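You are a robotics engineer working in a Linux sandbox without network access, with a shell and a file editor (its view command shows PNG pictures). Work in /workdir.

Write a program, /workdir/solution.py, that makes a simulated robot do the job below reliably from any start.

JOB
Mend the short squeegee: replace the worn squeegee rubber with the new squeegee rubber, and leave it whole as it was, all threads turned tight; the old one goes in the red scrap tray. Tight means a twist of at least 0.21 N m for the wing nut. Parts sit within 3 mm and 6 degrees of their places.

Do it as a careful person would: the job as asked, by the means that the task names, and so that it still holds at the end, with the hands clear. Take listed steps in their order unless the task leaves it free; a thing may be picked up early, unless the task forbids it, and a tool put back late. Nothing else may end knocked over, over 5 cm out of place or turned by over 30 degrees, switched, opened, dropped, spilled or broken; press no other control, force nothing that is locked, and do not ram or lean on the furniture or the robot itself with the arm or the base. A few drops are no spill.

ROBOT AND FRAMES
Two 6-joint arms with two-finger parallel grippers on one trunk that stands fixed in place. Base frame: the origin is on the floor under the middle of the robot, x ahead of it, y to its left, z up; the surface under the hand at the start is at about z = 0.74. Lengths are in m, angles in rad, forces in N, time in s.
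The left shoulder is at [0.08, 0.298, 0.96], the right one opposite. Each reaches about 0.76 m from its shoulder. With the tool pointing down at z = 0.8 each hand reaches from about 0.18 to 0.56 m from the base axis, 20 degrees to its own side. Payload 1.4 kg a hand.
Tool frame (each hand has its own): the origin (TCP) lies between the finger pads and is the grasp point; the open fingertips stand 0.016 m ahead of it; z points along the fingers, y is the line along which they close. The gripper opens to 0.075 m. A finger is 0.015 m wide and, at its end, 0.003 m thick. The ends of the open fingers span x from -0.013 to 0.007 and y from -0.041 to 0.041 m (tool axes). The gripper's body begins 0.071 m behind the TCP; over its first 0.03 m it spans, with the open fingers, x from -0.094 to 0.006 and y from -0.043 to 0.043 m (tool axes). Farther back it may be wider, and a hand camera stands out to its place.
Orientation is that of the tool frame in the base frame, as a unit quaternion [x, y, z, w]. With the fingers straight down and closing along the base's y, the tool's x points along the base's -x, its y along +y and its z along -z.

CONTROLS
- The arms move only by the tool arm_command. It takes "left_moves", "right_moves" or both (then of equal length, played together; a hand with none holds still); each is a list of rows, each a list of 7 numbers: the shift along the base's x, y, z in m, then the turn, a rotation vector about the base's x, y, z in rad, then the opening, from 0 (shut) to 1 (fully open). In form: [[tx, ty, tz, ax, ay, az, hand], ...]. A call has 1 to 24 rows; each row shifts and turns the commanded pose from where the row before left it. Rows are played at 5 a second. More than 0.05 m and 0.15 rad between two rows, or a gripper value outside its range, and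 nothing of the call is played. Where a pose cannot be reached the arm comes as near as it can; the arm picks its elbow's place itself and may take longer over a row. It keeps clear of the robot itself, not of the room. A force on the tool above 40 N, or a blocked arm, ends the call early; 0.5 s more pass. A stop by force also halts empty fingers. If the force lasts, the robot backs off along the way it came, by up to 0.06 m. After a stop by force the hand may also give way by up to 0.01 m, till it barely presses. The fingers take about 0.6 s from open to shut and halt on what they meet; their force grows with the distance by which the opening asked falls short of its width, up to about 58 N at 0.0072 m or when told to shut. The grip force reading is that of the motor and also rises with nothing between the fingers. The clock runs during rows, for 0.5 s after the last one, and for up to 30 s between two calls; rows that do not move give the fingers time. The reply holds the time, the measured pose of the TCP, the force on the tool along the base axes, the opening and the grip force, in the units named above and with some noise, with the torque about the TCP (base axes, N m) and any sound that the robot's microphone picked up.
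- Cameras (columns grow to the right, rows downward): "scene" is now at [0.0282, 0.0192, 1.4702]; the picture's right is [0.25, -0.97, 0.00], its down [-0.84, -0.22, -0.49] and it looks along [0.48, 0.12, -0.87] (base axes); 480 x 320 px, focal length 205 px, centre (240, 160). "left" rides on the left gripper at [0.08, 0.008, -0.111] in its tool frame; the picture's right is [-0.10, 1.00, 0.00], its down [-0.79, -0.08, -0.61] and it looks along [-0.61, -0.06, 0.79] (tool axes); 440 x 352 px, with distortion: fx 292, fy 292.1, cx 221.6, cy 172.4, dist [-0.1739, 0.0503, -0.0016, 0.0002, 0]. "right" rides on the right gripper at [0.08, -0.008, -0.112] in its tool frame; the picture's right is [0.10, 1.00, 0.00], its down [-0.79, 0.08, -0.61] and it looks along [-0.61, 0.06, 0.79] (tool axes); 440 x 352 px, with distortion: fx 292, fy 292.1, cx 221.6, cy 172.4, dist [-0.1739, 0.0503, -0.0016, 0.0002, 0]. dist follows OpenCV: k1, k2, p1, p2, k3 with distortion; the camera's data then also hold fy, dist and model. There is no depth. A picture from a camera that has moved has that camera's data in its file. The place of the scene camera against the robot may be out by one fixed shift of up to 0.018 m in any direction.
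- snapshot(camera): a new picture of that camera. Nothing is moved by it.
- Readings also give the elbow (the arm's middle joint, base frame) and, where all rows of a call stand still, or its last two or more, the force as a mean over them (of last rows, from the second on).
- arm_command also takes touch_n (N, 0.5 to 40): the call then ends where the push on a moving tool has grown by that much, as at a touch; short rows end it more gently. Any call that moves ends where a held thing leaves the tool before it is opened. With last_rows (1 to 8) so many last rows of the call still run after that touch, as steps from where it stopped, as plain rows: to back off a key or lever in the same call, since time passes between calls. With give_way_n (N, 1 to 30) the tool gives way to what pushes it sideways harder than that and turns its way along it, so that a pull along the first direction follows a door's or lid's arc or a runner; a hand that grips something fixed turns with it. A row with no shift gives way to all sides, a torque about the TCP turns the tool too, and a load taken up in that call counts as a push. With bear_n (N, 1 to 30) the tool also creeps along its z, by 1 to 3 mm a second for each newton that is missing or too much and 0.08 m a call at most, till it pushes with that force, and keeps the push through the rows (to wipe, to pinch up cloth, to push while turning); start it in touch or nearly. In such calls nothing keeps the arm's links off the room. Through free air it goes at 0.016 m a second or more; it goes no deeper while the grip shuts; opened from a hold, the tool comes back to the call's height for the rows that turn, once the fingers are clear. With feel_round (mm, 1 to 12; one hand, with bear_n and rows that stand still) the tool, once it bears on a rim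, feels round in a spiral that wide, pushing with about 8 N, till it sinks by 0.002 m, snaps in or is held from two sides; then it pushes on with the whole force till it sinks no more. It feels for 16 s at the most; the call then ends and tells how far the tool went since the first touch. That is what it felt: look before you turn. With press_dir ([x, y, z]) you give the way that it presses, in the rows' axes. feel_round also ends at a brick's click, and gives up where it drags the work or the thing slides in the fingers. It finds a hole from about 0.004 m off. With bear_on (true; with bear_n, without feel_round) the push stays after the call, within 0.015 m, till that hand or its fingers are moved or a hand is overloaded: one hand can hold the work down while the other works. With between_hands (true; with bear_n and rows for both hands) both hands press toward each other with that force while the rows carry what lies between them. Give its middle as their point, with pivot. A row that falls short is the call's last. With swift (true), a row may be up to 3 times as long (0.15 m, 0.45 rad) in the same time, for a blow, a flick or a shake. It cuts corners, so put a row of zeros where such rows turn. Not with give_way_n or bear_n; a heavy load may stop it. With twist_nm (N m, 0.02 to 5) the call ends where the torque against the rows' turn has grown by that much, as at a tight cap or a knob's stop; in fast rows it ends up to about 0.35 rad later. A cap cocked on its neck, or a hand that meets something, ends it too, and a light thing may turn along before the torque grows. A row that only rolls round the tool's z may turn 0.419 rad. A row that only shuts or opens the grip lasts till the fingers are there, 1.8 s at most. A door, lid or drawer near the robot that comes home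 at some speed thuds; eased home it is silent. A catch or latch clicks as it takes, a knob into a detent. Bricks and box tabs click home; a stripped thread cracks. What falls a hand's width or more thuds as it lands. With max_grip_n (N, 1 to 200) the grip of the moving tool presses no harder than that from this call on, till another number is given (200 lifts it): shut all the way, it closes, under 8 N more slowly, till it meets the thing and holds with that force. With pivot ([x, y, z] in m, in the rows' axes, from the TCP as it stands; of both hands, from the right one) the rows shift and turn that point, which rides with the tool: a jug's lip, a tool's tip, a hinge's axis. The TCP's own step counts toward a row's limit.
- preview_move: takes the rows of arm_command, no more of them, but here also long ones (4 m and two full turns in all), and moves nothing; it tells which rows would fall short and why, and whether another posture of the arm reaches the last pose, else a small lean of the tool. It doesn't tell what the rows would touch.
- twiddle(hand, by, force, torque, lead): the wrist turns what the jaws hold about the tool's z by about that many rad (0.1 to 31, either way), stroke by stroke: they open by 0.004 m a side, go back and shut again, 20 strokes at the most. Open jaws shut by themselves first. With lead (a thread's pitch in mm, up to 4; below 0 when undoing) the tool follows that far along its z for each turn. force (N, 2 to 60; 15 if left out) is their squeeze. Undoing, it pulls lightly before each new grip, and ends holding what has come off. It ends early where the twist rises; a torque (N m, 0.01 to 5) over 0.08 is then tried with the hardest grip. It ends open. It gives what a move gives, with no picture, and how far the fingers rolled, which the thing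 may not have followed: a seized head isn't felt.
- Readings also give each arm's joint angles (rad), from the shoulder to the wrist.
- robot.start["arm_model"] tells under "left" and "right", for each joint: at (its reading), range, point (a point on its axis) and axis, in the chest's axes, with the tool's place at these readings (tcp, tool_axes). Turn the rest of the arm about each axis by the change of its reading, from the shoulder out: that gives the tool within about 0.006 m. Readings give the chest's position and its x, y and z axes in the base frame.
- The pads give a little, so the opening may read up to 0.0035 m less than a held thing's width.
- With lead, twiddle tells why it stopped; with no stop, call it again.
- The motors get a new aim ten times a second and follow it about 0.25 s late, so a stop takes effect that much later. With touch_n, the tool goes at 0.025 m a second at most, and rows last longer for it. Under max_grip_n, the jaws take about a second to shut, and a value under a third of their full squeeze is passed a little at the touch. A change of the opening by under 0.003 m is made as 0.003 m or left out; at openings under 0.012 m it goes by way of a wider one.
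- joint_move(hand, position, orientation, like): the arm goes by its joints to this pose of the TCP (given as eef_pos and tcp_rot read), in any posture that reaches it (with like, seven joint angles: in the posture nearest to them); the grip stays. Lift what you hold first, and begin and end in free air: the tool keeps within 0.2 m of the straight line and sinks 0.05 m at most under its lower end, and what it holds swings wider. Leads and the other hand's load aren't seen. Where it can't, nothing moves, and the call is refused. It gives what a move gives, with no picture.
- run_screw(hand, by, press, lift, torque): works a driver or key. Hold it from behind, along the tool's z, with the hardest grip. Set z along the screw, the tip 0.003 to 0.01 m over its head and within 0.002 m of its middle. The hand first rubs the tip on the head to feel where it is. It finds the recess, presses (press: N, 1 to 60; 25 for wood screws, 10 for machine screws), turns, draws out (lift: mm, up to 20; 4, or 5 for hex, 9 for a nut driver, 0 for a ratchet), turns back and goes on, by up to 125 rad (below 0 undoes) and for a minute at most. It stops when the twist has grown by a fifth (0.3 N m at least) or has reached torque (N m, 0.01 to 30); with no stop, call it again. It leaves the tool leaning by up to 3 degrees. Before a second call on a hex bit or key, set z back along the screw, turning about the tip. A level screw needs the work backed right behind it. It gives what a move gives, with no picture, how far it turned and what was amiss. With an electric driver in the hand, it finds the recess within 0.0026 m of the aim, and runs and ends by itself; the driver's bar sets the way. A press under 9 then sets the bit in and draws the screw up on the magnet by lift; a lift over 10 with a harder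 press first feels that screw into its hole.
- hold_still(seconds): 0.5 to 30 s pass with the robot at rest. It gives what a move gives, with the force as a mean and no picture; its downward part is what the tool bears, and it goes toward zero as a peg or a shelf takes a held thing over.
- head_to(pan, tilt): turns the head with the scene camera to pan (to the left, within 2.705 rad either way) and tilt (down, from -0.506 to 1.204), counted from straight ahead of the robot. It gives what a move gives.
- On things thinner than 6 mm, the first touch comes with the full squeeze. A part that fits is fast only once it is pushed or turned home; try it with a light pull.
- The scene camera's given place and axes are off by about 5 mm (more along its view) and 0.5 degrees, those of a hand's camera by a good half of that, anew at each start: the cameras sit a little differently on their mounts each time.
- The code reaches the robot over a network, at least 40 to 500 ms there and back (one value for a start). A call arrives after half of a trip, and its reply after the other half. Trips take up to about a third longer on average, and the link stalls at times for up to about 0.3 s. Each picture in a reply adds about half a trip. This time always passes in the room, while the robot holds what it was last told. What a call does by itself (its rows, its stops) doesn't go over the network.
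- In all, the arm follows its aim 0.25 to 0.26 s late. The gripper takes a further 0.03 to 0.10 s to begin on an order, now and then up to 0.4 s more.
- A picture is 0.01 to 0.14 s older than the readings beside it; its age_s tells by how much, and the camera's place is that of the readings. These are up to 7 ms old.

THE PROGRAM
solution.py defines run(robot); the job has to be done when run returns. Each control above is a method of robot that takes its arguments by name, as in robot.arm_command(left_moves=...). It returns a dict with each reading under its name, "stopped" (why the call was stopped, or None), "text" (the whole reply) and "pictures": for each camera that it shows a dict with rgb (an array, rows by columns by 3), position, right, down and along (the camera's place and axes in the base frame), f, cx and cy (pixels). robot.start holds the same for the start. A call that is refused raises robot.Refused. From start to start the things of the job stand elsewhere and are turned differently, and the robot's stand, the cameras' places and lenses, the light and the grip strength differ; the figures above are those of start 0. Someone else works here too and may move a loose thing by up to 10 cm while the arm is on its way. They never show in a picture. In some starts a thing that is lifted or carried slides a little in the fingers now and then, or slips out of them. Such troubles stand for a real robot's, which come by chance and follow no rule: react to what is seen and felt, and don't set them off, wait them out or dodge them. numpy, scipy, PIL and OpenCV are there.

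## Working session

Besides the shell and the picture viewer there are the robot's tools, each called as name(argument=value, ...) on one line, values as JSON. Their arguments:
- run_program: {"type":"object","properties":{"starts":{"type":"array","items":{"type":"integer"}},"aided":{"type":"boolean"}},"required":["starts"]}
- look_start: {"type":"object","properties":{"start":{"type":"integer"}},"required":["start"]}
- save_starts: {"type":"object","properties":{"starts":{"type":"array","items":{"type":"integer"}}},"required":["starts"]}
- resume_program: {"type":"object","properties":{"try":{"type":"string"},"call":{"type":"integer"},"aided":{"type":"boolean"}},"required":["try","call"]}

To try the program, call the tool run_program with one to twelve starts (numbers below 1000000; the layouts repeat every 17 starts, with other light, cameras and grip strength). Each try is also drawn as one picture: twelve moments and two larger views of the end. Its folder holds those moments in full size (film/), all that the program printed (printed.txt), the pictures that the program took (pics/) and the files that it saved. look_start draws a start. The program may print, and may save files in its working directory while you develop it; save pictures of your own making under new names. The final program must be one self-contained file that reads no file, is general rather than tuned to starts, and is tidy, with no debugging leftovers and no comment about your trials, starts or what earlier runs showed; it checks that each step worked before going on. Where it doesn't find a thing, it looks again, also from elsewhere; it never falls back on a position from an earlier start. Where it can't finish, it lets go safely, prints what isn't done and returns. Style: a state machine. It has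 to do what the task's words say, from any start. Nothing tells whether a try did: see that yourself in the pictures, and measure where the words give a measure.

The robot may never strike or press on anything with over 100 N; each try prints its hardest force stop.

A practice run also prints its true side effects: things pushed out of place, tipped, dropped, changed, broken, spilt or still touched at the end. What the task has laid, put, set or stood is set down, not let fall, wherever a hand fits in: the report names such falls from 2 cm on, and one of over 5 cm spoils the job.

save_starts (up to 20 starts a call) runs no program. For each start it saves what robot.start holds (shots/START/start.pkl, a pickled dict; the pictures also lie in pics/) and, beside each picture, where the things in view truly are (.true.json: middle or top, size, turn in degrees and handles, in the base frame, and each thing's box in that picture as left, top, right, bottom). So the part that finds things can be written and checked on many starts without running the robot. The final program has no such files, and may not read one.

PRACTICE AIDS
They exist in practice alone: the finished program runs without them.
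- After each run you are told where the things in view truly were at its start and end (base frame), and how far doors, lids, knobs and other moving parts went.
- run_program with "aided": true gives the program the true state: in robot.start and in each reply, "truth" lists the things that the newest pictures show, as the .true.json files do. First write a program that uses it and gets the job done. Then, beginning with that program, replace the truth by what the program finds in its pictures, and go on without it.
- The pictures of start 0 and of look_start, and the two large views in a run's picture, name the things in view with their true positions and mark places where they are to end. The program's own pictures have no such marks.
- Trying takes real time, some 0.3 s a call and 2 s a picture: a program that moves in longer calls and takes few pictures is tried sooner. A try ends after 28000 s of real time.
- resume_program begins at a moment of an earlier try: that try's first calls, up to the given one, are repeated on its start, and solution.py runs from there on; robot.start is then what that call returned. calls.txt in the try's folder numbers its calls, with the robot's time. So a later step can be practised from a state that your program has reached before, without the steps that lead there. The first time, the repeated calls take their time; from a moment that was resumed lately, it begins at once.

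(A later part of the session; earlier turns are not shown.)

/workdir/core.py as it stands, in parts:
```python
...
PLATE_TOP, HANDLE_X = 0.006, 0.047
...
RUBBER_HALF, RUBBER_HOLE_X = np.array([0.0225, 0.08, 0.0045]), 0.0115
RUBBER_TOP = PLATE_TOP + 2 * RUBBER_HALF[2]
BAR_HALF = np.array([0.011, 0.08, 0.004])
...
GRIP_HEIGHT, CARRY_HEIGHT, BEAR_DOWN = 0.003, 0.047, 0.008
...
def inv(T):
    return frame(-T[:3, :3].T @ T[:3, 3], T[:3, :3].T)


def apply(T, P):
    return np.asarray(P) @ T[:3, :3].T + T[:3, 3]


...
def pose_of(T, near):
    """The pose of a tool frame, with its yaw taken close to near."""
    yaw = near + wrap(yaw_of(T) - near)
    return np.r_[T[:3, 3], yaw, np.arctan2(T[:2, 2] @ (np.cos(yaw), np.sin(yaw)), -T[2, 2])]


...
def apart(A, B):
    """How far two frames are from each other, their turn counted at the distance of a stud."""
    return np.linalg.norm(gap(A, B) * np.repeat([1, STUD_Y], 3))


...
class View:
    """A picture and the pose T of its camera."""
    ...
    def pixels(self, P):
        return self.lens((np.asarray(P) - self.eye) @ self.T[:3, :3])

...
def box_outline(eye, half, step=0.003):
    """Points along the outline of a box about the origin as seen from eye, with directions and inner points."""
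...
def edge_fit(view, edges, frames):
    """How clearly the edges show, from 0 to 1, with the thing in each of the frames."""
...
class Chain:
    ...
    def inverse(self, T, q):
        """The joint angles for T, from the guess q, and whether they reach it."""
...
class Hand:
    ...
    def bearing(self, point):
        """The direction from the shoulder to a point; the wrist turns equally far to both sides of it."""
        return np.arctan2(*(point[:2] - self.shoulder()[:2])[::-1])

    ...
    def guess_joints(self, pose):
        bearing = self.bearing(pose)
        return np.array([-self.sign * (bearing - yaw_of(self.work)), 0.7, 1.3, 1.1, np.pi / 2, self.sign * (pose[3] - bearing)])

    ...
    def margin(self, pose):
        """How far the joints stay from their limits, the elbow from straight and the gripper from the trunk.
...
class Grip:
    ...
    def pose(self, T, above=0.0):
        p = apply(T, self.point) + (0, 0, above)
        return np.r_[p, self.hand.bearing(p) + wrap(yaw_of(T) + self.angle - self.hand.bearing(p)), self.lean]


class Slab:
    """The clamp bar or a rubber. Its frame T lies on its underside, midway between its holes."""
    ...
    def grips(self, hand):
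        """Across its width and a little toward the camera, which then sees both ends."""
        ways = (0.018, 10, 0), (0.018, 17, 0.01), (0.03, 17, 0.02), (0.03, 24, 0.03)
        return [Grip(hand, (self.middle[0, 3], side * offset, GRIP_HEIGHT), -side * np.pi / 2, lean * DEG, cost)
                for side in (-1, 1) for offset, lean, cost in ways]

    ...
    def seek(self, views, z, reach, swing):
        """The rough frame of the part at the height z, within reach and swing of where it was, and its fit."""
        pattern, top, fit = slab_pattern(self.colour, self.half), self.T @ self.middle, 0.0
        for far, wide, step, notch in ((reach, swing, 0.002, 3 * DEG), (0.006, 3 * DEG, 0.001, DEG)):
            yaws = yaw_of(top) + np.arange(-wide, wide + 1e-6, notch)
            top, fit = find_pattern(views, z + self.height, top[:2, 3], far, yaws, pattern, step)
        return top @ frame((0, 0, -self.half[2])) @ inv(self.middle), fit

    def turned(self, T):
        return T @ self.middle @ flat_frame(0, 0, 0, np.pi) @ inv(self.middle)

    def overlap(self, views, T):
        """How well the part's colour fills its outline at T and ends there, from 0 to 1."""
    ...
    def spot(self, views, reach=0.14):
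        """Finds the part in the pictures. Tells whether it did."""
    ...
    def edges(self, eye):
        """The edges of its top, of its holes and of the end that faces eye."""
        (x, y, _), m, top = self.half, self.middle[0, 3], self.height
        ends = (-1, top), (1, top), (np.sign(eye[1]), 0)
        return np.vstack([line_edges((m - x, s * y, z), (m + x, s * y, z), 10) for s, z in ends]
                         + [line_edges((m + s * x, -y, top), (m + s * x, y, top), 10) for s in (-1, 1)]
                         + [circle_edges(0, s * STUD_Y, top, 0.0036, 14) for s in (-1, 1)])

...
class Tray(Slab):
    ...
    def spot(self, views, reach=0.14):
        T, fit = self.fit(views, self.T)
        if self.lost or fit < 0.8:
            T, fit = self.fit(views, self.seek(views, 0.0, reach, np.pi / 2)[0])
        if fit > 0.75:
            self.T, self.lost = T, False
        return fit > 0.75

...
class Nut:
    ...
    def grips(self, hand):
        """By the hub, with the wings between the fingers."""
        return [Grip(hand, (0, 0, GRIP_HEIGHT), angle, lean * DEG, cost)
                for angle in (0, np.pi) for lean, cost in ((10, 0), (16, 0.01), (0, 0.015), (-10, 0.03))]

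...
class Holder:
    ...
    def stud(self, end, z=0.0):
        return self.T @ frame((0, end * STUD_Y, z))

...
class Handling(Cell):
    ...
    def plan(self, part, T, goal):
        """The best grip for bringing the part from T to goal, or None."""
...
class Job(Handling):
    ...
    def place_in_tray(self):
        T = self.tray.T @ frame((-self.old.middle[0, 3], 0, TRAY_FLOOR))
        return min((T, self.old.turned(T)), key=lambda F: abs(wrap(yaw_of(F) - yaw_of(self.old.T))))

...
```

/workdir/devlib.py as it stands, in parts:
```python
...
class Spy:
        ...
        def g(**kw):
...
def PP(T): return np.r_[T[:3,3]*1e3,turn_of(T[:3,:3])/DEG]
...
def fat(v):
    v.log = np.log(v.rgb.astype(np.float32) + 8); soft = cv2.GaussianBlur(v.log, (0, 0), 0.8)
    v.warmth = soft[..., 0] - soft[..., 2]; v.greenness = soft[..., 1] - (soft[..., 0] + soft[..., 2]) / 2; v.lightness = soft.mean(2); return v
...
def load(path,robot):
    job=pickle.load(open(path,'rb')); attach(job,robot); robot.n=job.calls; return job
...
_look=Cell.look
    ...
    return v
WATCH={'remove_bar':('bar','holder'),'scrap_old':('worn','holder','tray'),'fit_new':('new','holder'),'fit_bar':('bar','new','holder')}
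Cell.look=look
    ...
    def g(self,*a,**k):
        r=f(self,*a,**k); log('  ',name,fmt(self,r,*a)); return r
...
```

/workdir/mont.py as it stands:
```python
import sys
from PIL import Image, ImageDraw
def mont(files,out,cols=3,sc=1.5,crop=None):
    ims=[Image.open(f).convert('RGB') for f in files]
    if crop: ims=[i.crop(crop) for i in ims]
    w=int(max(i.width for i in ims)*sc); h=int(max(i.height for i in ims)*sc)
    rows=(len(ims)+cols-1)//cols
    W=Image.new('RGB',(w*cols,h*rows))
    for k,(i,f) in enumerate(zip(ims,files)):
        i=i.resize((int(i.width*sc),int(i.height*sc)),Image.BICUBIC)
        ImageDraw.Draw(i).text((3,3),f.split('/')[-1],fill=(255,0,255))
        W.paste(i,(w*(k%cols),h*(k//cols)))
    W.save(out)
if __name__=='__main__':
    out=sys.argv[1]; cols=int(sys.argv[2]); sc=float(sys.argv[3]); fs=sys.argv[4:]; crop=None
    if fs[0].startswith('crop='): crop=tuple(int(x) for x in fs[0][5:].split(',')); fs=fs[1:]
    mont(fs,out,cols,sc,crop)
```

```bash
cd /workdir && cat > t_r9.py <<'E'
import pickle,numpy as np,glob,sys
import devlib
class Refused(Exception): pass
from core import *
o=sys.stdout
for d in sorted(glob.glob('runs/055_*')):
    job=pickle.load(open(glob.glob(d+'/s_*.pkl')[0],'rb'))
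    o.write(d[5:]+'\n')
    for name,part,T in (('old@stud',job.old,job.old.T),('old@tray',job.old,job.place_in_tray()),('new@start',job.new,job.new.T),('new@stud',job.new,job.holder.stud(0,PLATE_TOP)),('bar@stud',job.bar,job.bar.T)):
        s=f'  {name:10}'
        for hand in job.hands:
            s+=' '+hand.side[0]+' '+' '.join('%4d'%(1000*min(hand.margin(g.pose(T,up)) for up in (0,max(0,CARRY_HEIGHT-T[2,3])))) for g in part.grips(hand))
        o.write(s+'\n')
E
python t_r9.py
```

```text
055_start111
  old@stud   l   14  -35  -55 -1000  153  192  203  231 r   -8   72   92  141 -1000 -1000 -1000 -1000
  old@tray   l -1000 -1000 -1000 -1000 -1000 -1000 -1000 -1000 r  252  265  268  276  195  140  115   54
  new@start  l  233  227  224  213  222  219  216  207 r -1000 -1000 -1000 -1000 -1000 -1000 -1000 -1000
  new@stud   l   14  -35  -55 -1000  153  192  203  231 r   -8   72   92  141 -1000 -1000 -1000 -1000
  bar@stud   l   25  -24  -49 -1000  114  162  175  206 r -1000   41   64  115 -1000 -1000 -1000 -1000
055_start128
  old@stud   l   10  -40  -59 -1000  150  197  209  237 r    4   78   97  144 -1000 -1000 -1000 -1000
  old@tray   l -1000 -1000 -1000 -1000 -1000 -1000 -1000 -1000 r  255  267  270  277  194  137  113   50
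  new@start  l  230  224  221  209  226  223  220  211 r -1000 -1000 -1000 -1000 -1000 -1000 -1000 -1000
  new@stud   l   10  -40  -59 -1000  150  197  209  237 r    4   78   97  144 -1000 -1000 -1000 -1000
  bar@stud   l   21  -28 -125 -1000  110  162  179  212 r  -71   48   71  119 -1000 -1000 -1000 -1000
055_start145
  old@stud   l    4  -46  -66 -1000  162  200  212  239 r   -1   76   95  147 -1000 -1000 -1000 -1000
  old@tray   l -1000 -1000 -1000 -1000 -1000 -1000 -1000 -1000 r  255  268  271  279  183  127  103   41
  new@start  l  230  224  220  202  230  227  224  215 r -1000 -1000 -1000 -1000 -1000 -1000 -1000 -1000
  new@stud   l    4  -46  -66 -1000  162  200  212  239 r   -1   76   95  147 -1000 -1000 -1000 -1000
  bar@stud   l   15  -35 -135 -1000  127  172  185  215 r -1000   45   68  117 -1000 -1000 -1000 -1000
055_start162
  old@stud   l    7  -43  -62 -1000  162  201  212  239 r   -4   73   93  162 -1000 -1000 -1000 -1000
  old@tray   l -1000 -1000 -1000 -1000 -1000 -1000 -1000 -1000 r  252  264  267  275  198  143  118   57
  new@start  l  230  224  220  201  229  226  223  214 r -1000 -1000 -1000 -1000 -1000 -1000 -1000 -1000
  new@stud   l    7  -43  -62 -1000  162  201  212  239 r   -4   73   93  162 -1000 -1000 -1000 -1000
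  bar@stud   l   18  -31 -139 -1000  123  172  185  215 r -1000   42   65  124 -1000 -1000 -1000 -1000
055_start179
  old@stud   l   14  -36  -56 -1000  143  195  207  235 r    2   77   97  145 -1000 -1000 -1000 -1000
  old@tray   l -1000 -1000 -1000 -1000 -1000 -1000 -1000 -1000 r  259  272  275  283  181  124   99   37
  new@start  l  232  226  223  211  226  222  220  211 r -1000 -1000 -1000 -1000 -1000 -1000 -1000 -1000
  new@stud   l   14  -36  -56 -1000  143  195  207  235 r    2   77   97  145 -1000 -1000 -1000 -1000
  bar@stud   l   24  -25  -85 -1000  104  156  174  210 r -1000   48   70  119 -1000 -1000 -1000 -1000
055_start49
  old@stud   l -1000 -1000 -1000 -1000 -1000   84  126  196 r  313  331  324  307 -108 -164 -186 -248
  old@tray   l -1000 -1000 -1000 -1000 -1000 -1000 -1000 -1000 r  332  313  284  218  327  327  328  332
  new@start  l   87   29    5  -57  300  316  320  332 r -1000 -1000 -1000    5 -1000 -1000 -1000 -1000
  new@stud   l -1000 -1000 -1000 -1000 -1000   84  126  196 r  313  331  324  307 -108 -164 -186 -248
  bar@stud   l -1000 -1000 -1000 -1000 -1000 -1000   76  169 r  295  318  325  325  -95 -151 -173 -234
055_start77
  old@stud   l   13  -36  -56 -1000  144  195  207  236 r    2   77   97  141 -1000 -1000 -1000 -1000
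  old@tray   l -1000 -1000 -1000 -1000 -1000 -1000 -1000 -1000 r  250  267  270  277  190  134  109   47
  new@start  l  232  226  222  209  228  225  223  214 r -1000 -1000 -1000 -1000 -1000 -1000 -1000 -1000
  new@stud   l   13  -36  -56 -1000  144  195  207  236 r    2   77   97  141 -1000 -1000 -1000 -1000
  bar@stud   l   24  -25 -1000 -1000  105  157  175  211 r -1000   47   70  119 -1000 -1000 -1000 -1000
055_start94
  old@stud   l    9  -41  -61 -1000  158  197  208  236 r   -7   72   92  159 -1000 -1000 -1000 -1000
  old@tray   l -1000 -1000 -1000 -1000 -1000 -1000 -1000 -1000 r  254  267  271  279  188  133  108   47
  new@start  l  232  226  223  210  227  224  221  212 r -1000 -1000 -1000 -1000 -1000 -1000 -1000 -1000
  new@stud   l    9  -41  -61 -1000  158  197  208  236 r   -7   72   92  159 -1000 -1000 -1000 -1000
  bar@stud   l   20  -29  -97 -1000  122  168  181  212 r -1000   41   64  121 -1000 -1000 -1000 -1000
```

```bash
cd /workdir && P=runs/053_start77/pics; ls $P/*.png | tail -12 | xargs -n1 basename | tr '\n' ' '; tail -25 runs/053_start77/calls.txt | tr '\n' ';'; python mont.py my/m77.png 4 0.8 $(ls $P/*.png | tail -8); cat > t_r9b.py <<'E'
import pickle,numpy as np,glob,sys
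import devlib
class Refused(Exception): pass
from core import *
o=sys.stdout
job=pickle.load(open(glob.glob('runs/055_start77/s_*.pkl')[0],'rb'))
g=job.plan(job.old,job.old.T,job.place_in_tray()); o.write(f"\n{g and g.kind} tray {devlib.PP(job.tray.T)}\n")
E
python t_r9b.py
```

```text
363_right.png 369_right.png 377_right.png 383_left.png 385_left.png 387_left.png 389_left.png 396_left.png 405_left.png 410_right.png 412_right.png 414_right.png 347 592.4 s arm_command;348 593.9 s arm_command;349 595.9 s arm_command;350 597.5 s arm_command;351 597.7 s snapshot;352 599.7 s arm_command;353 601.1 s arm_command;354 602.4 s arm_command;355 603.7 s arm_command;356 604.9 s arm_command;357 606.0 s arm_command;358 607.6 s arm_command;359 607.7 s snapshot;360 610.3 s arm_command;361 612.7 s arm_command;362 616.8 s arm_command;363 618.7 s arm_command;364 618.8 s snapshot;365 621.1 s arm_command;366 621.3 s snapshot;367 623.6 s arm_command;368 623.8 s snapshot;369 629.1 s arm_command;370 651.3 s arm_command;371 654.1 s arm_command;
('right', 1.5707963267948966, 0.4188790204786391) tray [  19. -242.    0.    0.    0.    0.]
```

View /workdir/my/m77.png

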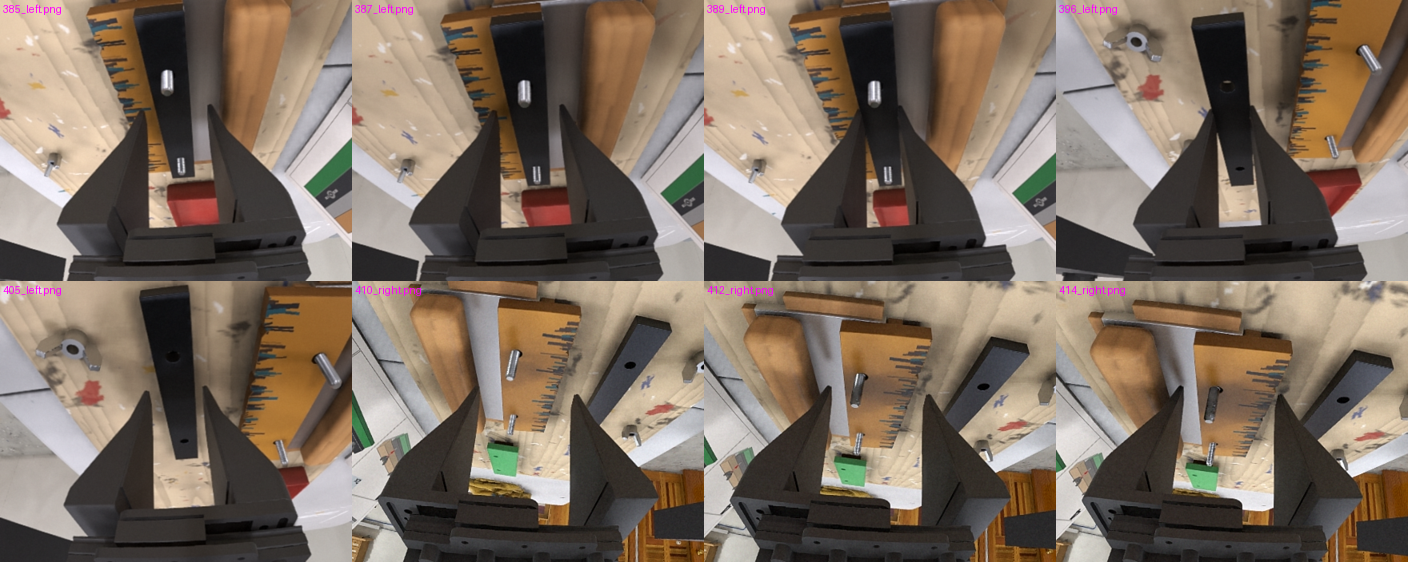

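```bash
cd /workdir && cat runs/053_start77/pics/414_right.json | head -c 600; cat > replay.py <<'E'
"""Offline: rebuild views from a run's pictures with a pickled job of the same start."""
import pickle,numpy as np,glob,sys,json,cv2
import devlib
import __main__
class Refused(Exception): pass
__main__.Refused=Refused
from core import *
import core
from PIL import Image
from devlib import PP
def say(*a): sys.stdout.write(' '.join(str(x) for x in a)+'\n')
core.print=say; devlib.log=say
def pic(path):
    d=json.load(open(path[:-4]+'.json')); d['rgb']=np.array(Image.open(path).convert('RGB')); return d
def relook(job,path,width=None):
    side='left' if 'left' in path else 'right'
    hand=job.hands[side=='right']; d=pic(path)
    class R:
        n=0; truth=None
        def snapshot(s,camera): return {'pictures':{camera:d}}
    hand.robot=R()
    hand.read=View(d).read@inv(hand.mount)
    p=pose_of(hand.work@hand.read,0.0); p=pose_of(hand.work@hand.read,hand.bearing(p))
    hand.q,ok=hand.chain.inverse(hand.read,hand.guess_joints(p))
    if width is not None: hand.width=width
    return devlib._look(job,hand)
def draw(view,boxes,path,S=2):
    im=cv2.resize(view.rgb[...,::-1].copy(),None,fx=S,fy=S,interpolation=cv2.INTER_CUBIC)
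    for (T,half),c in zip(boxes,[(0,0,255),(255,0,0),(0,255,0),(255,0,255),(0,255,255)]*5):
        pts=box_outline(apply(inv(T),view.eye),half,0.002)[0]
        for p in view.pixels(apply(T,pts)): cv2.circle(im,tuple(((p+0.5)*S).astype(int).tolist()),1,c,-1)
    if path: cv2.imwrite(path,im)
    return im
E
cat > t_r9c.py <<'E'
from replay import *
job=pickle.load(open(glob.glob('runs/055_start77/s_*.pkl')[0],'rb'))
old=job.old; ims=[]
_fit=Slab.fit
def fit(s,views,T,spread,reaches=(10,8,6,4,2,2)):
    r=_fit(s,views,T,spread,reaches); say('    fit from',PP(T).round(1),'to',PP(r[0]).round(1),'share %.2f overlap %.2f'%(r[1],s.overlap(views,r[0]))); return r
Slab.fit=fit
for n in (410,412,414):
    v=relook(job,f'runs/053_start77/pics/{n}_right.png',0.061); say(n,v.sure,PP(v.tool).round(1))
    before=old.T; old.spot([v]); ims.append(draw(v,[(old.T@old.middle,old.half),(before@old.middle,old.half)],None,1.5))
cv2.imwrite('my/r9.png',np.hstack(ims))
E
python t_r9c.py
```

```text
{"position": [0.4994, -0.0895, 0.8369], "right": [-0.9829, -0.1037, -0.1527], "down": [-0.1809, 0.3781, 0.9079], "along": [-0.0365, 0.92, -0.3903], "f": 292.0, "cx": 221.6, "cy": 172.4, "fy": 292.1, "dist": [-0.1739, 0.0503, -0.0016, 0.0002, 0], "model": "radial", "age_s": 0.04}410 True [ -11.7  -32.1   39.8 -111.1  110.5   20.5]
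    fit from [0. 0. 6. 0. 0. 0.] to [-0.3 -0.1  6.7 -0.  -4.3 -0.1] share 0.61 overlap 0.63
    fit from [-1. -7.  6.  0.  0.  0.] to [-0.3 -0.2  6.8 -0.  -4.6 -0.1] share 0.64 overlap 0.62
    fit from [ 1. -3.  0.  0.  0.  0.] to [ 1.9 11.3 -3.5  4.  -3.4  0.8] share 0.52 overlap 0.65
    fit from [-1. -8.  8.  0.  0.  0.] to [-0.3 -0.1  6.7 -0.  -4.5 -0.1] share 0.59 overlap 0.63
    fit from [  1. -24.  16.   0.   0.   0.] to [  0.2  -7.9   9.9   0.9 -13.2   0.1] share 0.46 overlap 0.61
    fit from [  1. -56.  30.   0.   0.   0.] to [ -1.1 -44.   15.3   8.6 -13.3   1. ] share 0.44 overlap 0.58
   spot ('worn rubber', True, [-0.3, -0.1, 6.7, -0.0, -4.3, -0.1])
412 True [ -12.6  -31.    19.8 -112.   110.8   21.5]
    fit from [-0.3 -0.1  6.7 -0.  -4.3 -0.1] to [-0.2 -0.   6.6  0.  -4.1 -0. ] share 0.54 overlap 0.51
    fit from [-0.6 -8.1  6.7  0.   0.  -0.1] to [-0.2 -0.1  6.7 -0.  -4.4 -0. ] share 0.56 overlap 0.51
    fit from [  1.4 -15.1   0.    0.    0.   -0.1] to [  2.2 -11.9  -3.3  -5.3  -2.7  -1.2] share 0.44 overlap 0.54
    fit from [ -0.6 -10.1   8.    0.    0.   -0.1] to [ 1.3  7.2  1.3  2.3 -5.   0.5] share 0.49 overlap 0.52
    fit from [  0.3 -27.7  16.    0.    0.    1.9] to [  0.4 -14.5   9.    2.7 -13.2   0.4] share 0.39 overlap 0.50
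    fit from [-180.6   65.4   30.     0.     0.    35.9] to [-173.4   74.    30.8   -1.2    1.1   42. ] share 0.20 overlap 0.32
   spot ('worn rubber', True, [-0.2, -0.0, 6.6, 0.0, -4.1, -0.0])
414 True [  -9.7  -28.3    9.1 -112.2  110.2   21.7]
    fit from [-0.2 -0.   6.6  0.  -4.1 -0. ] to [-0.2 -0.2  6.8 -0.1 -4.6 -0. ] share 0.59 overlap 0.47
    fit from [-0.5 -9.   6.6  0.   0.  -0. ] to [-0.3 -0.3  7.  -0.1 -4.6 -0. ] share 0.55 overlap 0.47
    fit from [  0.5 -16.    0.    0.    0.   -0. ] to [  2.4 -12.3   0.4  -2.9 -11.7  -0.4] share 0.41 overlap 0.49
    fit from [-196.8   69.3    8.     0.     0.    24. ] to [-198.    73.    15.7   -9.5   -7.1   21.5] share 0.18 overlap 0.60
    fit from [-179.7   65.9   16.     0.     0.    36. ] to [-179.5   62.6   12.9    3.1    0.4   36.7] share 0.12 overlap 0.24
   spot ('worn rubber', True, [-0.2, -0.2, 6.8, -0.1, -4.6, -0.0])
```

View /workdir/my/r9.png

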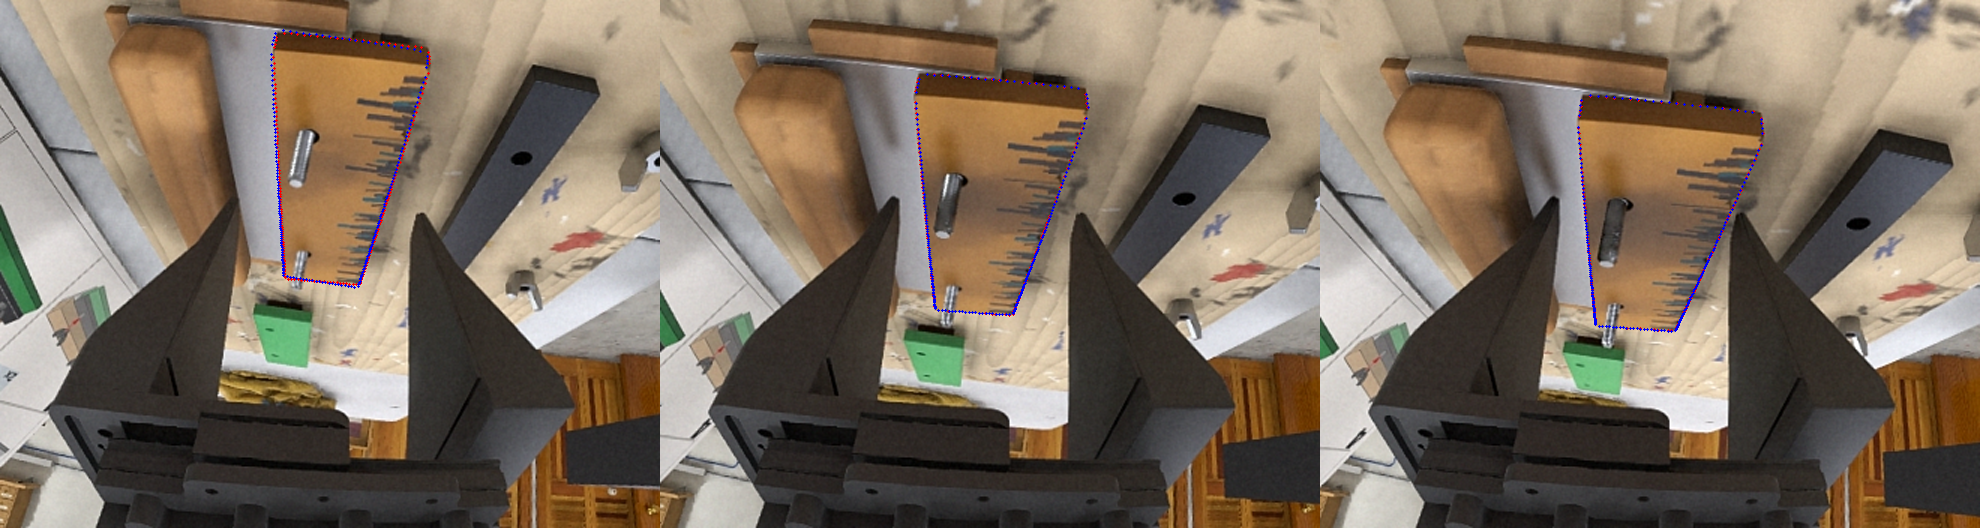

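```bash
cd /workdir && for f in $(grep -l "slipped" runs/*/dev.txt); do echo "$f"; grep -A12 "slipped" $f | grep -m3 "slipped\|spot" | cut -c1-120; done 2>/dev/null | head -70; ls runs/*/views.pkl | wc -l; du -sh runs
```

```text
runs/025_start9/dev.txt
[582] put the clamp bar back: the clamp bar slipped out of the fingers
runs/034_start16/dev.txt
[339] take the clamp bar off: the clamp bar slipped out of the fingers
runs/034_start18/dev.txt
[405] fit the new rubber: the new rubber slipped out of the fingers
runs/034_start22/dev.txt
[365] put the worn rubber in the scrap tray: the worn rubber slipped out of the fingers
runs/036_start32/dev.txt
[336] take the clamp bar off: the clamp bar slipped out of the fingers
[418] fit the new rubber: the new rubber slipped out of the fingers
runs/037_start21/dev.txt
[915] fit the new rubber: the new rubber slipped out of the fingers
runs/047_start38/dev.txt
[403] failed: the new rubber slipped out of the fingers
[411]    spot (np.True_, [0.0, -0.2, 0.0, 0.0, 0.0, 0.0])
[413]    spot ('new rubber', True, [26.1, 238.9, 8.2, 0.3, 0.6, -0.4])
82
25G	runs
```

```bash
cd /workdir && df -h /workdir | tail -1; cat > t_sc.py <<'E'
from replay import *
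from devlib import fat
import re
rows=[]
fs=sorted(glob.glob('runs/03[4-9]_*/views.pkl')+glob.glob('runs/04*/views.pkl'))
for f in fs:
    try: V=pickle.load(open(f,'rb'))
    except Exception as e: continue
    for state,mk in (('scrap_old',lambda:Slab("worn rubber","orange",RUBBER_HALF,RUBBER_HOLE_X,PLATE_TOP)),('remove_bar',lambda:Slab("clamp bar","dark",BAR_HALF,0.0,RUBBER_TOP))):
        vs=[v for n,s,side,v in V if s==state][:3]
        if len(vs)<3 or abs(vs[0].tool[:2,3]).max()>0.05: continue
        for v in vs[::2]:
            fat(v); p=mk(); true=p.T
            c=[(p.T,p.LYING,(10,8,6,4,2,2))]
            for z in (0.0,0.008,0.016,0.03):
                r,fit=p.seek([v],z,0.14,np.pi/2)
                if fit>0.35: c.append((r,p.LYING*2,(20,14,10,6,4,2,2)))
            res=[]
            for g,sp,re_ in c:
                T,share=p.fit([v],g,sp,re_); ov=p.overlap([v],T)
                ef=max(edge_fit(v,p.edges(apply(inv(F),v.eye)),F[None])[0] for F in (T,p.turned(T)))
                err=min(apart(F@p.middle,true@p.middle) for F in (T,p.turned(T)))
                err=np.linalg.norm((T@p.middle-true@p.middle)[:3,3])
                res.append((err,share,ov,ef))
            r0=res[0]; bad=[r for r in res if r[0]>0.005]
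            b=max(bad,key=lambda r:r[1]+r[2]+r[3]) if bad else (0,0,0,0)
            say(f[5:17],state[:9],'err %.1f sh %.2f ov %.2f ef %.2f | wrong err %.0f sh %.2f ov %.2f ef %.2f'%(r0[0]*1e3,*r0[1:],b[0]*1e3,*b[1:]))
    del V
E
python t_sc.py > my/sc.txt; wc -l my/sc.txt; python - <<'E'
import numpy as np,re
for st in ('scrap_old','remove_ba'):
    R=np.array([[float(x) for x in re.findall(r'(?:err|sh|ov|ef) (-?[\d.]+)',l)] for l in open('/workdir/my/sc.txt') if st in l])
    print(st,len(R)); print(' right min',R[:,:4].min(0),'p10',np.percentile(R[:,:4],10,axis=0).round(2),'med',np.median(R[:,:4],0),'max err',R[:,0].max())
    W=R[R[:,4]>0]; print(' wrong n',len(W),'max',W[:,5:].max(0),'med',np.median(W[:,5:],0))
    print(' gap old',np.sort(W[:,1]+W[:,2]-W[:,5]-W[:,6])[:6].round(2),' gap new',np.sort(W[:,1:4].sum(1)-W[:,5:].sum(1))[:6].round(2))
E
```

```text
/dev/vda        252G   26G   56G  32% /
136 my/sc.txt
scrap_old 68
 right min [0.3  0.49 0.56 0.23] p10 [0.7  0.57 0.68 0.35] med [1.2   0.62  0.775 0.45 ] max err 4.0
 wrong n 68 max [0.64 0.84 0.46] med [0.52 0.74 0.22]
 gap old [-0.03 -0.01 -0.01  0.01  0.01  0.03]  gap new [-0.11 -0.06 -0.    0.04  0.05  0.05]
remove_ba 68
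 right min [0.1  0.72 0.64 0.37] p10 [0.37 0.77 0.76 0.43] med [0.75 0.9  0.79 0.47] max err 2.8
 wrong n 53 max [0.94 0.85 0.46] med [0.83 0.75 0.33]
 gap old [-0.04 -0.04  0.01  0.01  0.03  0.04]  gap new [0.01 0.09 0.09 0.11 0.12 0.13]
```

```bash
cd /workdir && awk '{g=$6+$8+$10-$16-$18-$20; print g, $0}' my/sc.txt | grep -v "err 0 sh" | sort -n | head -14; sed -n 70,150p src/a_base.py
```

```text
-1.66533e-16 036_start19/ scrap_old err 2.4 sh 0.57 ov 0.79 ef 0.28 | wrong err 7 sh 0.54 ov 0.81 ef 0.29
-0.11 036_start21/ scrap_old err 1.5 sh 0.60 ov 0.82 ef 0.38 | wrong err 5 sh 0.61 ov 0.84 ef 0.46
-0.06 047_start19/ scrap_old err 4.0 sh 0.61 ov 0.76 ef 0.24 | wrong err 7 sh 0.57 ov 0.81 ef 0.29
0.01 036_start20/ remove_ba err 2.8 sh 0.89 ov 0.84 ef 0.38 | wrong err 10 sh 0.93 ov 0.84 ef 0.33
0.04 047_start21/ scrap_old err 0.9 sh 0.66 ov 0.82 ef 0.38 | wrong err 6 sh 0.60 ov 0.83 ef 0.39
0.05 034_start28/ scrap_old err 0.6 sh 0.69 ov 0.79 ef 0.36 | wrong err 7 sh 0.64 ov 0.81 ef 0.34
0.05 036_start36/ scrap_old err 1.1 sh 0.59 ov 0.76 ef 0.44 | wrong err 8 sh 0.56 ov 0.78 ef 0.40
0.09 034_start15/ remove_ba err 0.2 sh 0.73 ov 0.84 ef 0.46 | wrong err 12 sh 0.80 ov 0.81 ef 0.33
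0.09 034_start43/ remove_ba err 2.0 sh 0.96 ov 0.80 ef 0.37 | wrong err 6 sh 0.92 ov 0.78 ef 0.34
0.09 036_start36/ scrap_old err 1.1 sh 0.62 ov 0.65 ef 0.39 | wrong err 7 sh 0.56 ov 0.66 ef 0.35
0.11 036_start30/ scrap_old err 0.9 sh 0.60 ov 0.77 ef 0.34 | wrong err 6 sh 0.54 ov 0.79 ef 0.27
0.11 047_start25/ remove_ba err 1.5 sh 0.89 ov 0.75 ef 0.44 | wrong err 10 sh 0.89 ov 0.74 ef 0.34
0.12 036_start21/ remove_ba err 2.8 sh 0.97 ov 0.83 ef 0.37 | wrong err 6 sh 0.84 ov 0.79 ef 0.42
0.13 047_start35/ remove_ba err 0.6 sh 0.90 ov 0.78 ef 0.49 | wrong err 5 sh 0.86 ov 0.74 ef 0.44
def turn_of(R):
    return Rotation.from_matrix(R).as_rotvec()


def frame(p=(0, 0, 0), R=np.eye(3)):
    T = np.eye(4)
    T[:3, :3], T[:3, 3] = R, p
    return T


def twist(x):
    return frame(x[:3], turn(x[3:6]))


def flat_frame(x, y, z, yaw):
    return frame((x, y, z), turn((0, 0, yaw)))


def inv(T):
    return frame(-T[:3, :3].T @ T[:3, 3], T[:3, :3].T)


def apply(T, P):
    return np.asarray(P) @ T[:3, :3].T + T[:3, 3]


def gap(A, B):
    """Shift and turn, in the outer axes, that lead from pose B to pose A."""
    return np.r_[A[:3, 3] - B[:3, 3], turn_of(A[:3, :3] @ B[:3, :3].T)]


def nudged(T, d):
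    return frame(T[:3, 3] + d[:3], turn(d[3:6]) @ T[:3, :3])


def yaw_of(T):
    return np.arctan2(-T[0, 1], T[1, 1])


def wrap(angle, period=2 * np.pi):
    return (angle + period / 2) % period - period / 2


def tool_frame(pose):
    """A pose is (x, y, z, yaw, lean): the point between the fingertips, and the lean toward the camera."""
    R = turn((0, 0, pose[3])) @ turn((0, -pose[4], 0)) @ np.diag([-1.0, 1.0, -1.0])
    return frame(pose[:3], R)


def pose_of(T, near):
    """The pose of a tool frame, with its yaw taken close to near."""
    yaw = near + wrap(yaw_of(T) - near)
    return np.r_[T[:3, 3], yaw, np.arctan2(T[:2, 2] @ (np.cos(yaw), np.sin(yaw)), -T[2, 2])]


def tilt_of(T):
    return np.arccos(np.clip(T[2, 2], -1, 1))


def level(T):
    return flat_frame(*T[:3, 3], yaw_of(T))


def apart(A, B):
    """How far two frames are from each other, their turn counted at the distance of a stud."""
    return np.linalg.norm(gap(A, B) * np.repeat([1, STUD_Y], 3))


def unit(v):
    return v / np.linalg.norm(v, axis=-1, keepdims=True)


def disk(r):
    return cv2.getStructuringElement(cv2.MORPH_ELLIPSE, (2 * r + 1, 2 * r + 1))


def ramp(x, lo, hi):
    return np.clip((x - lo) / (hi - lo), 0, 1).astype(np.float32)


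def sample(image, uv):
```

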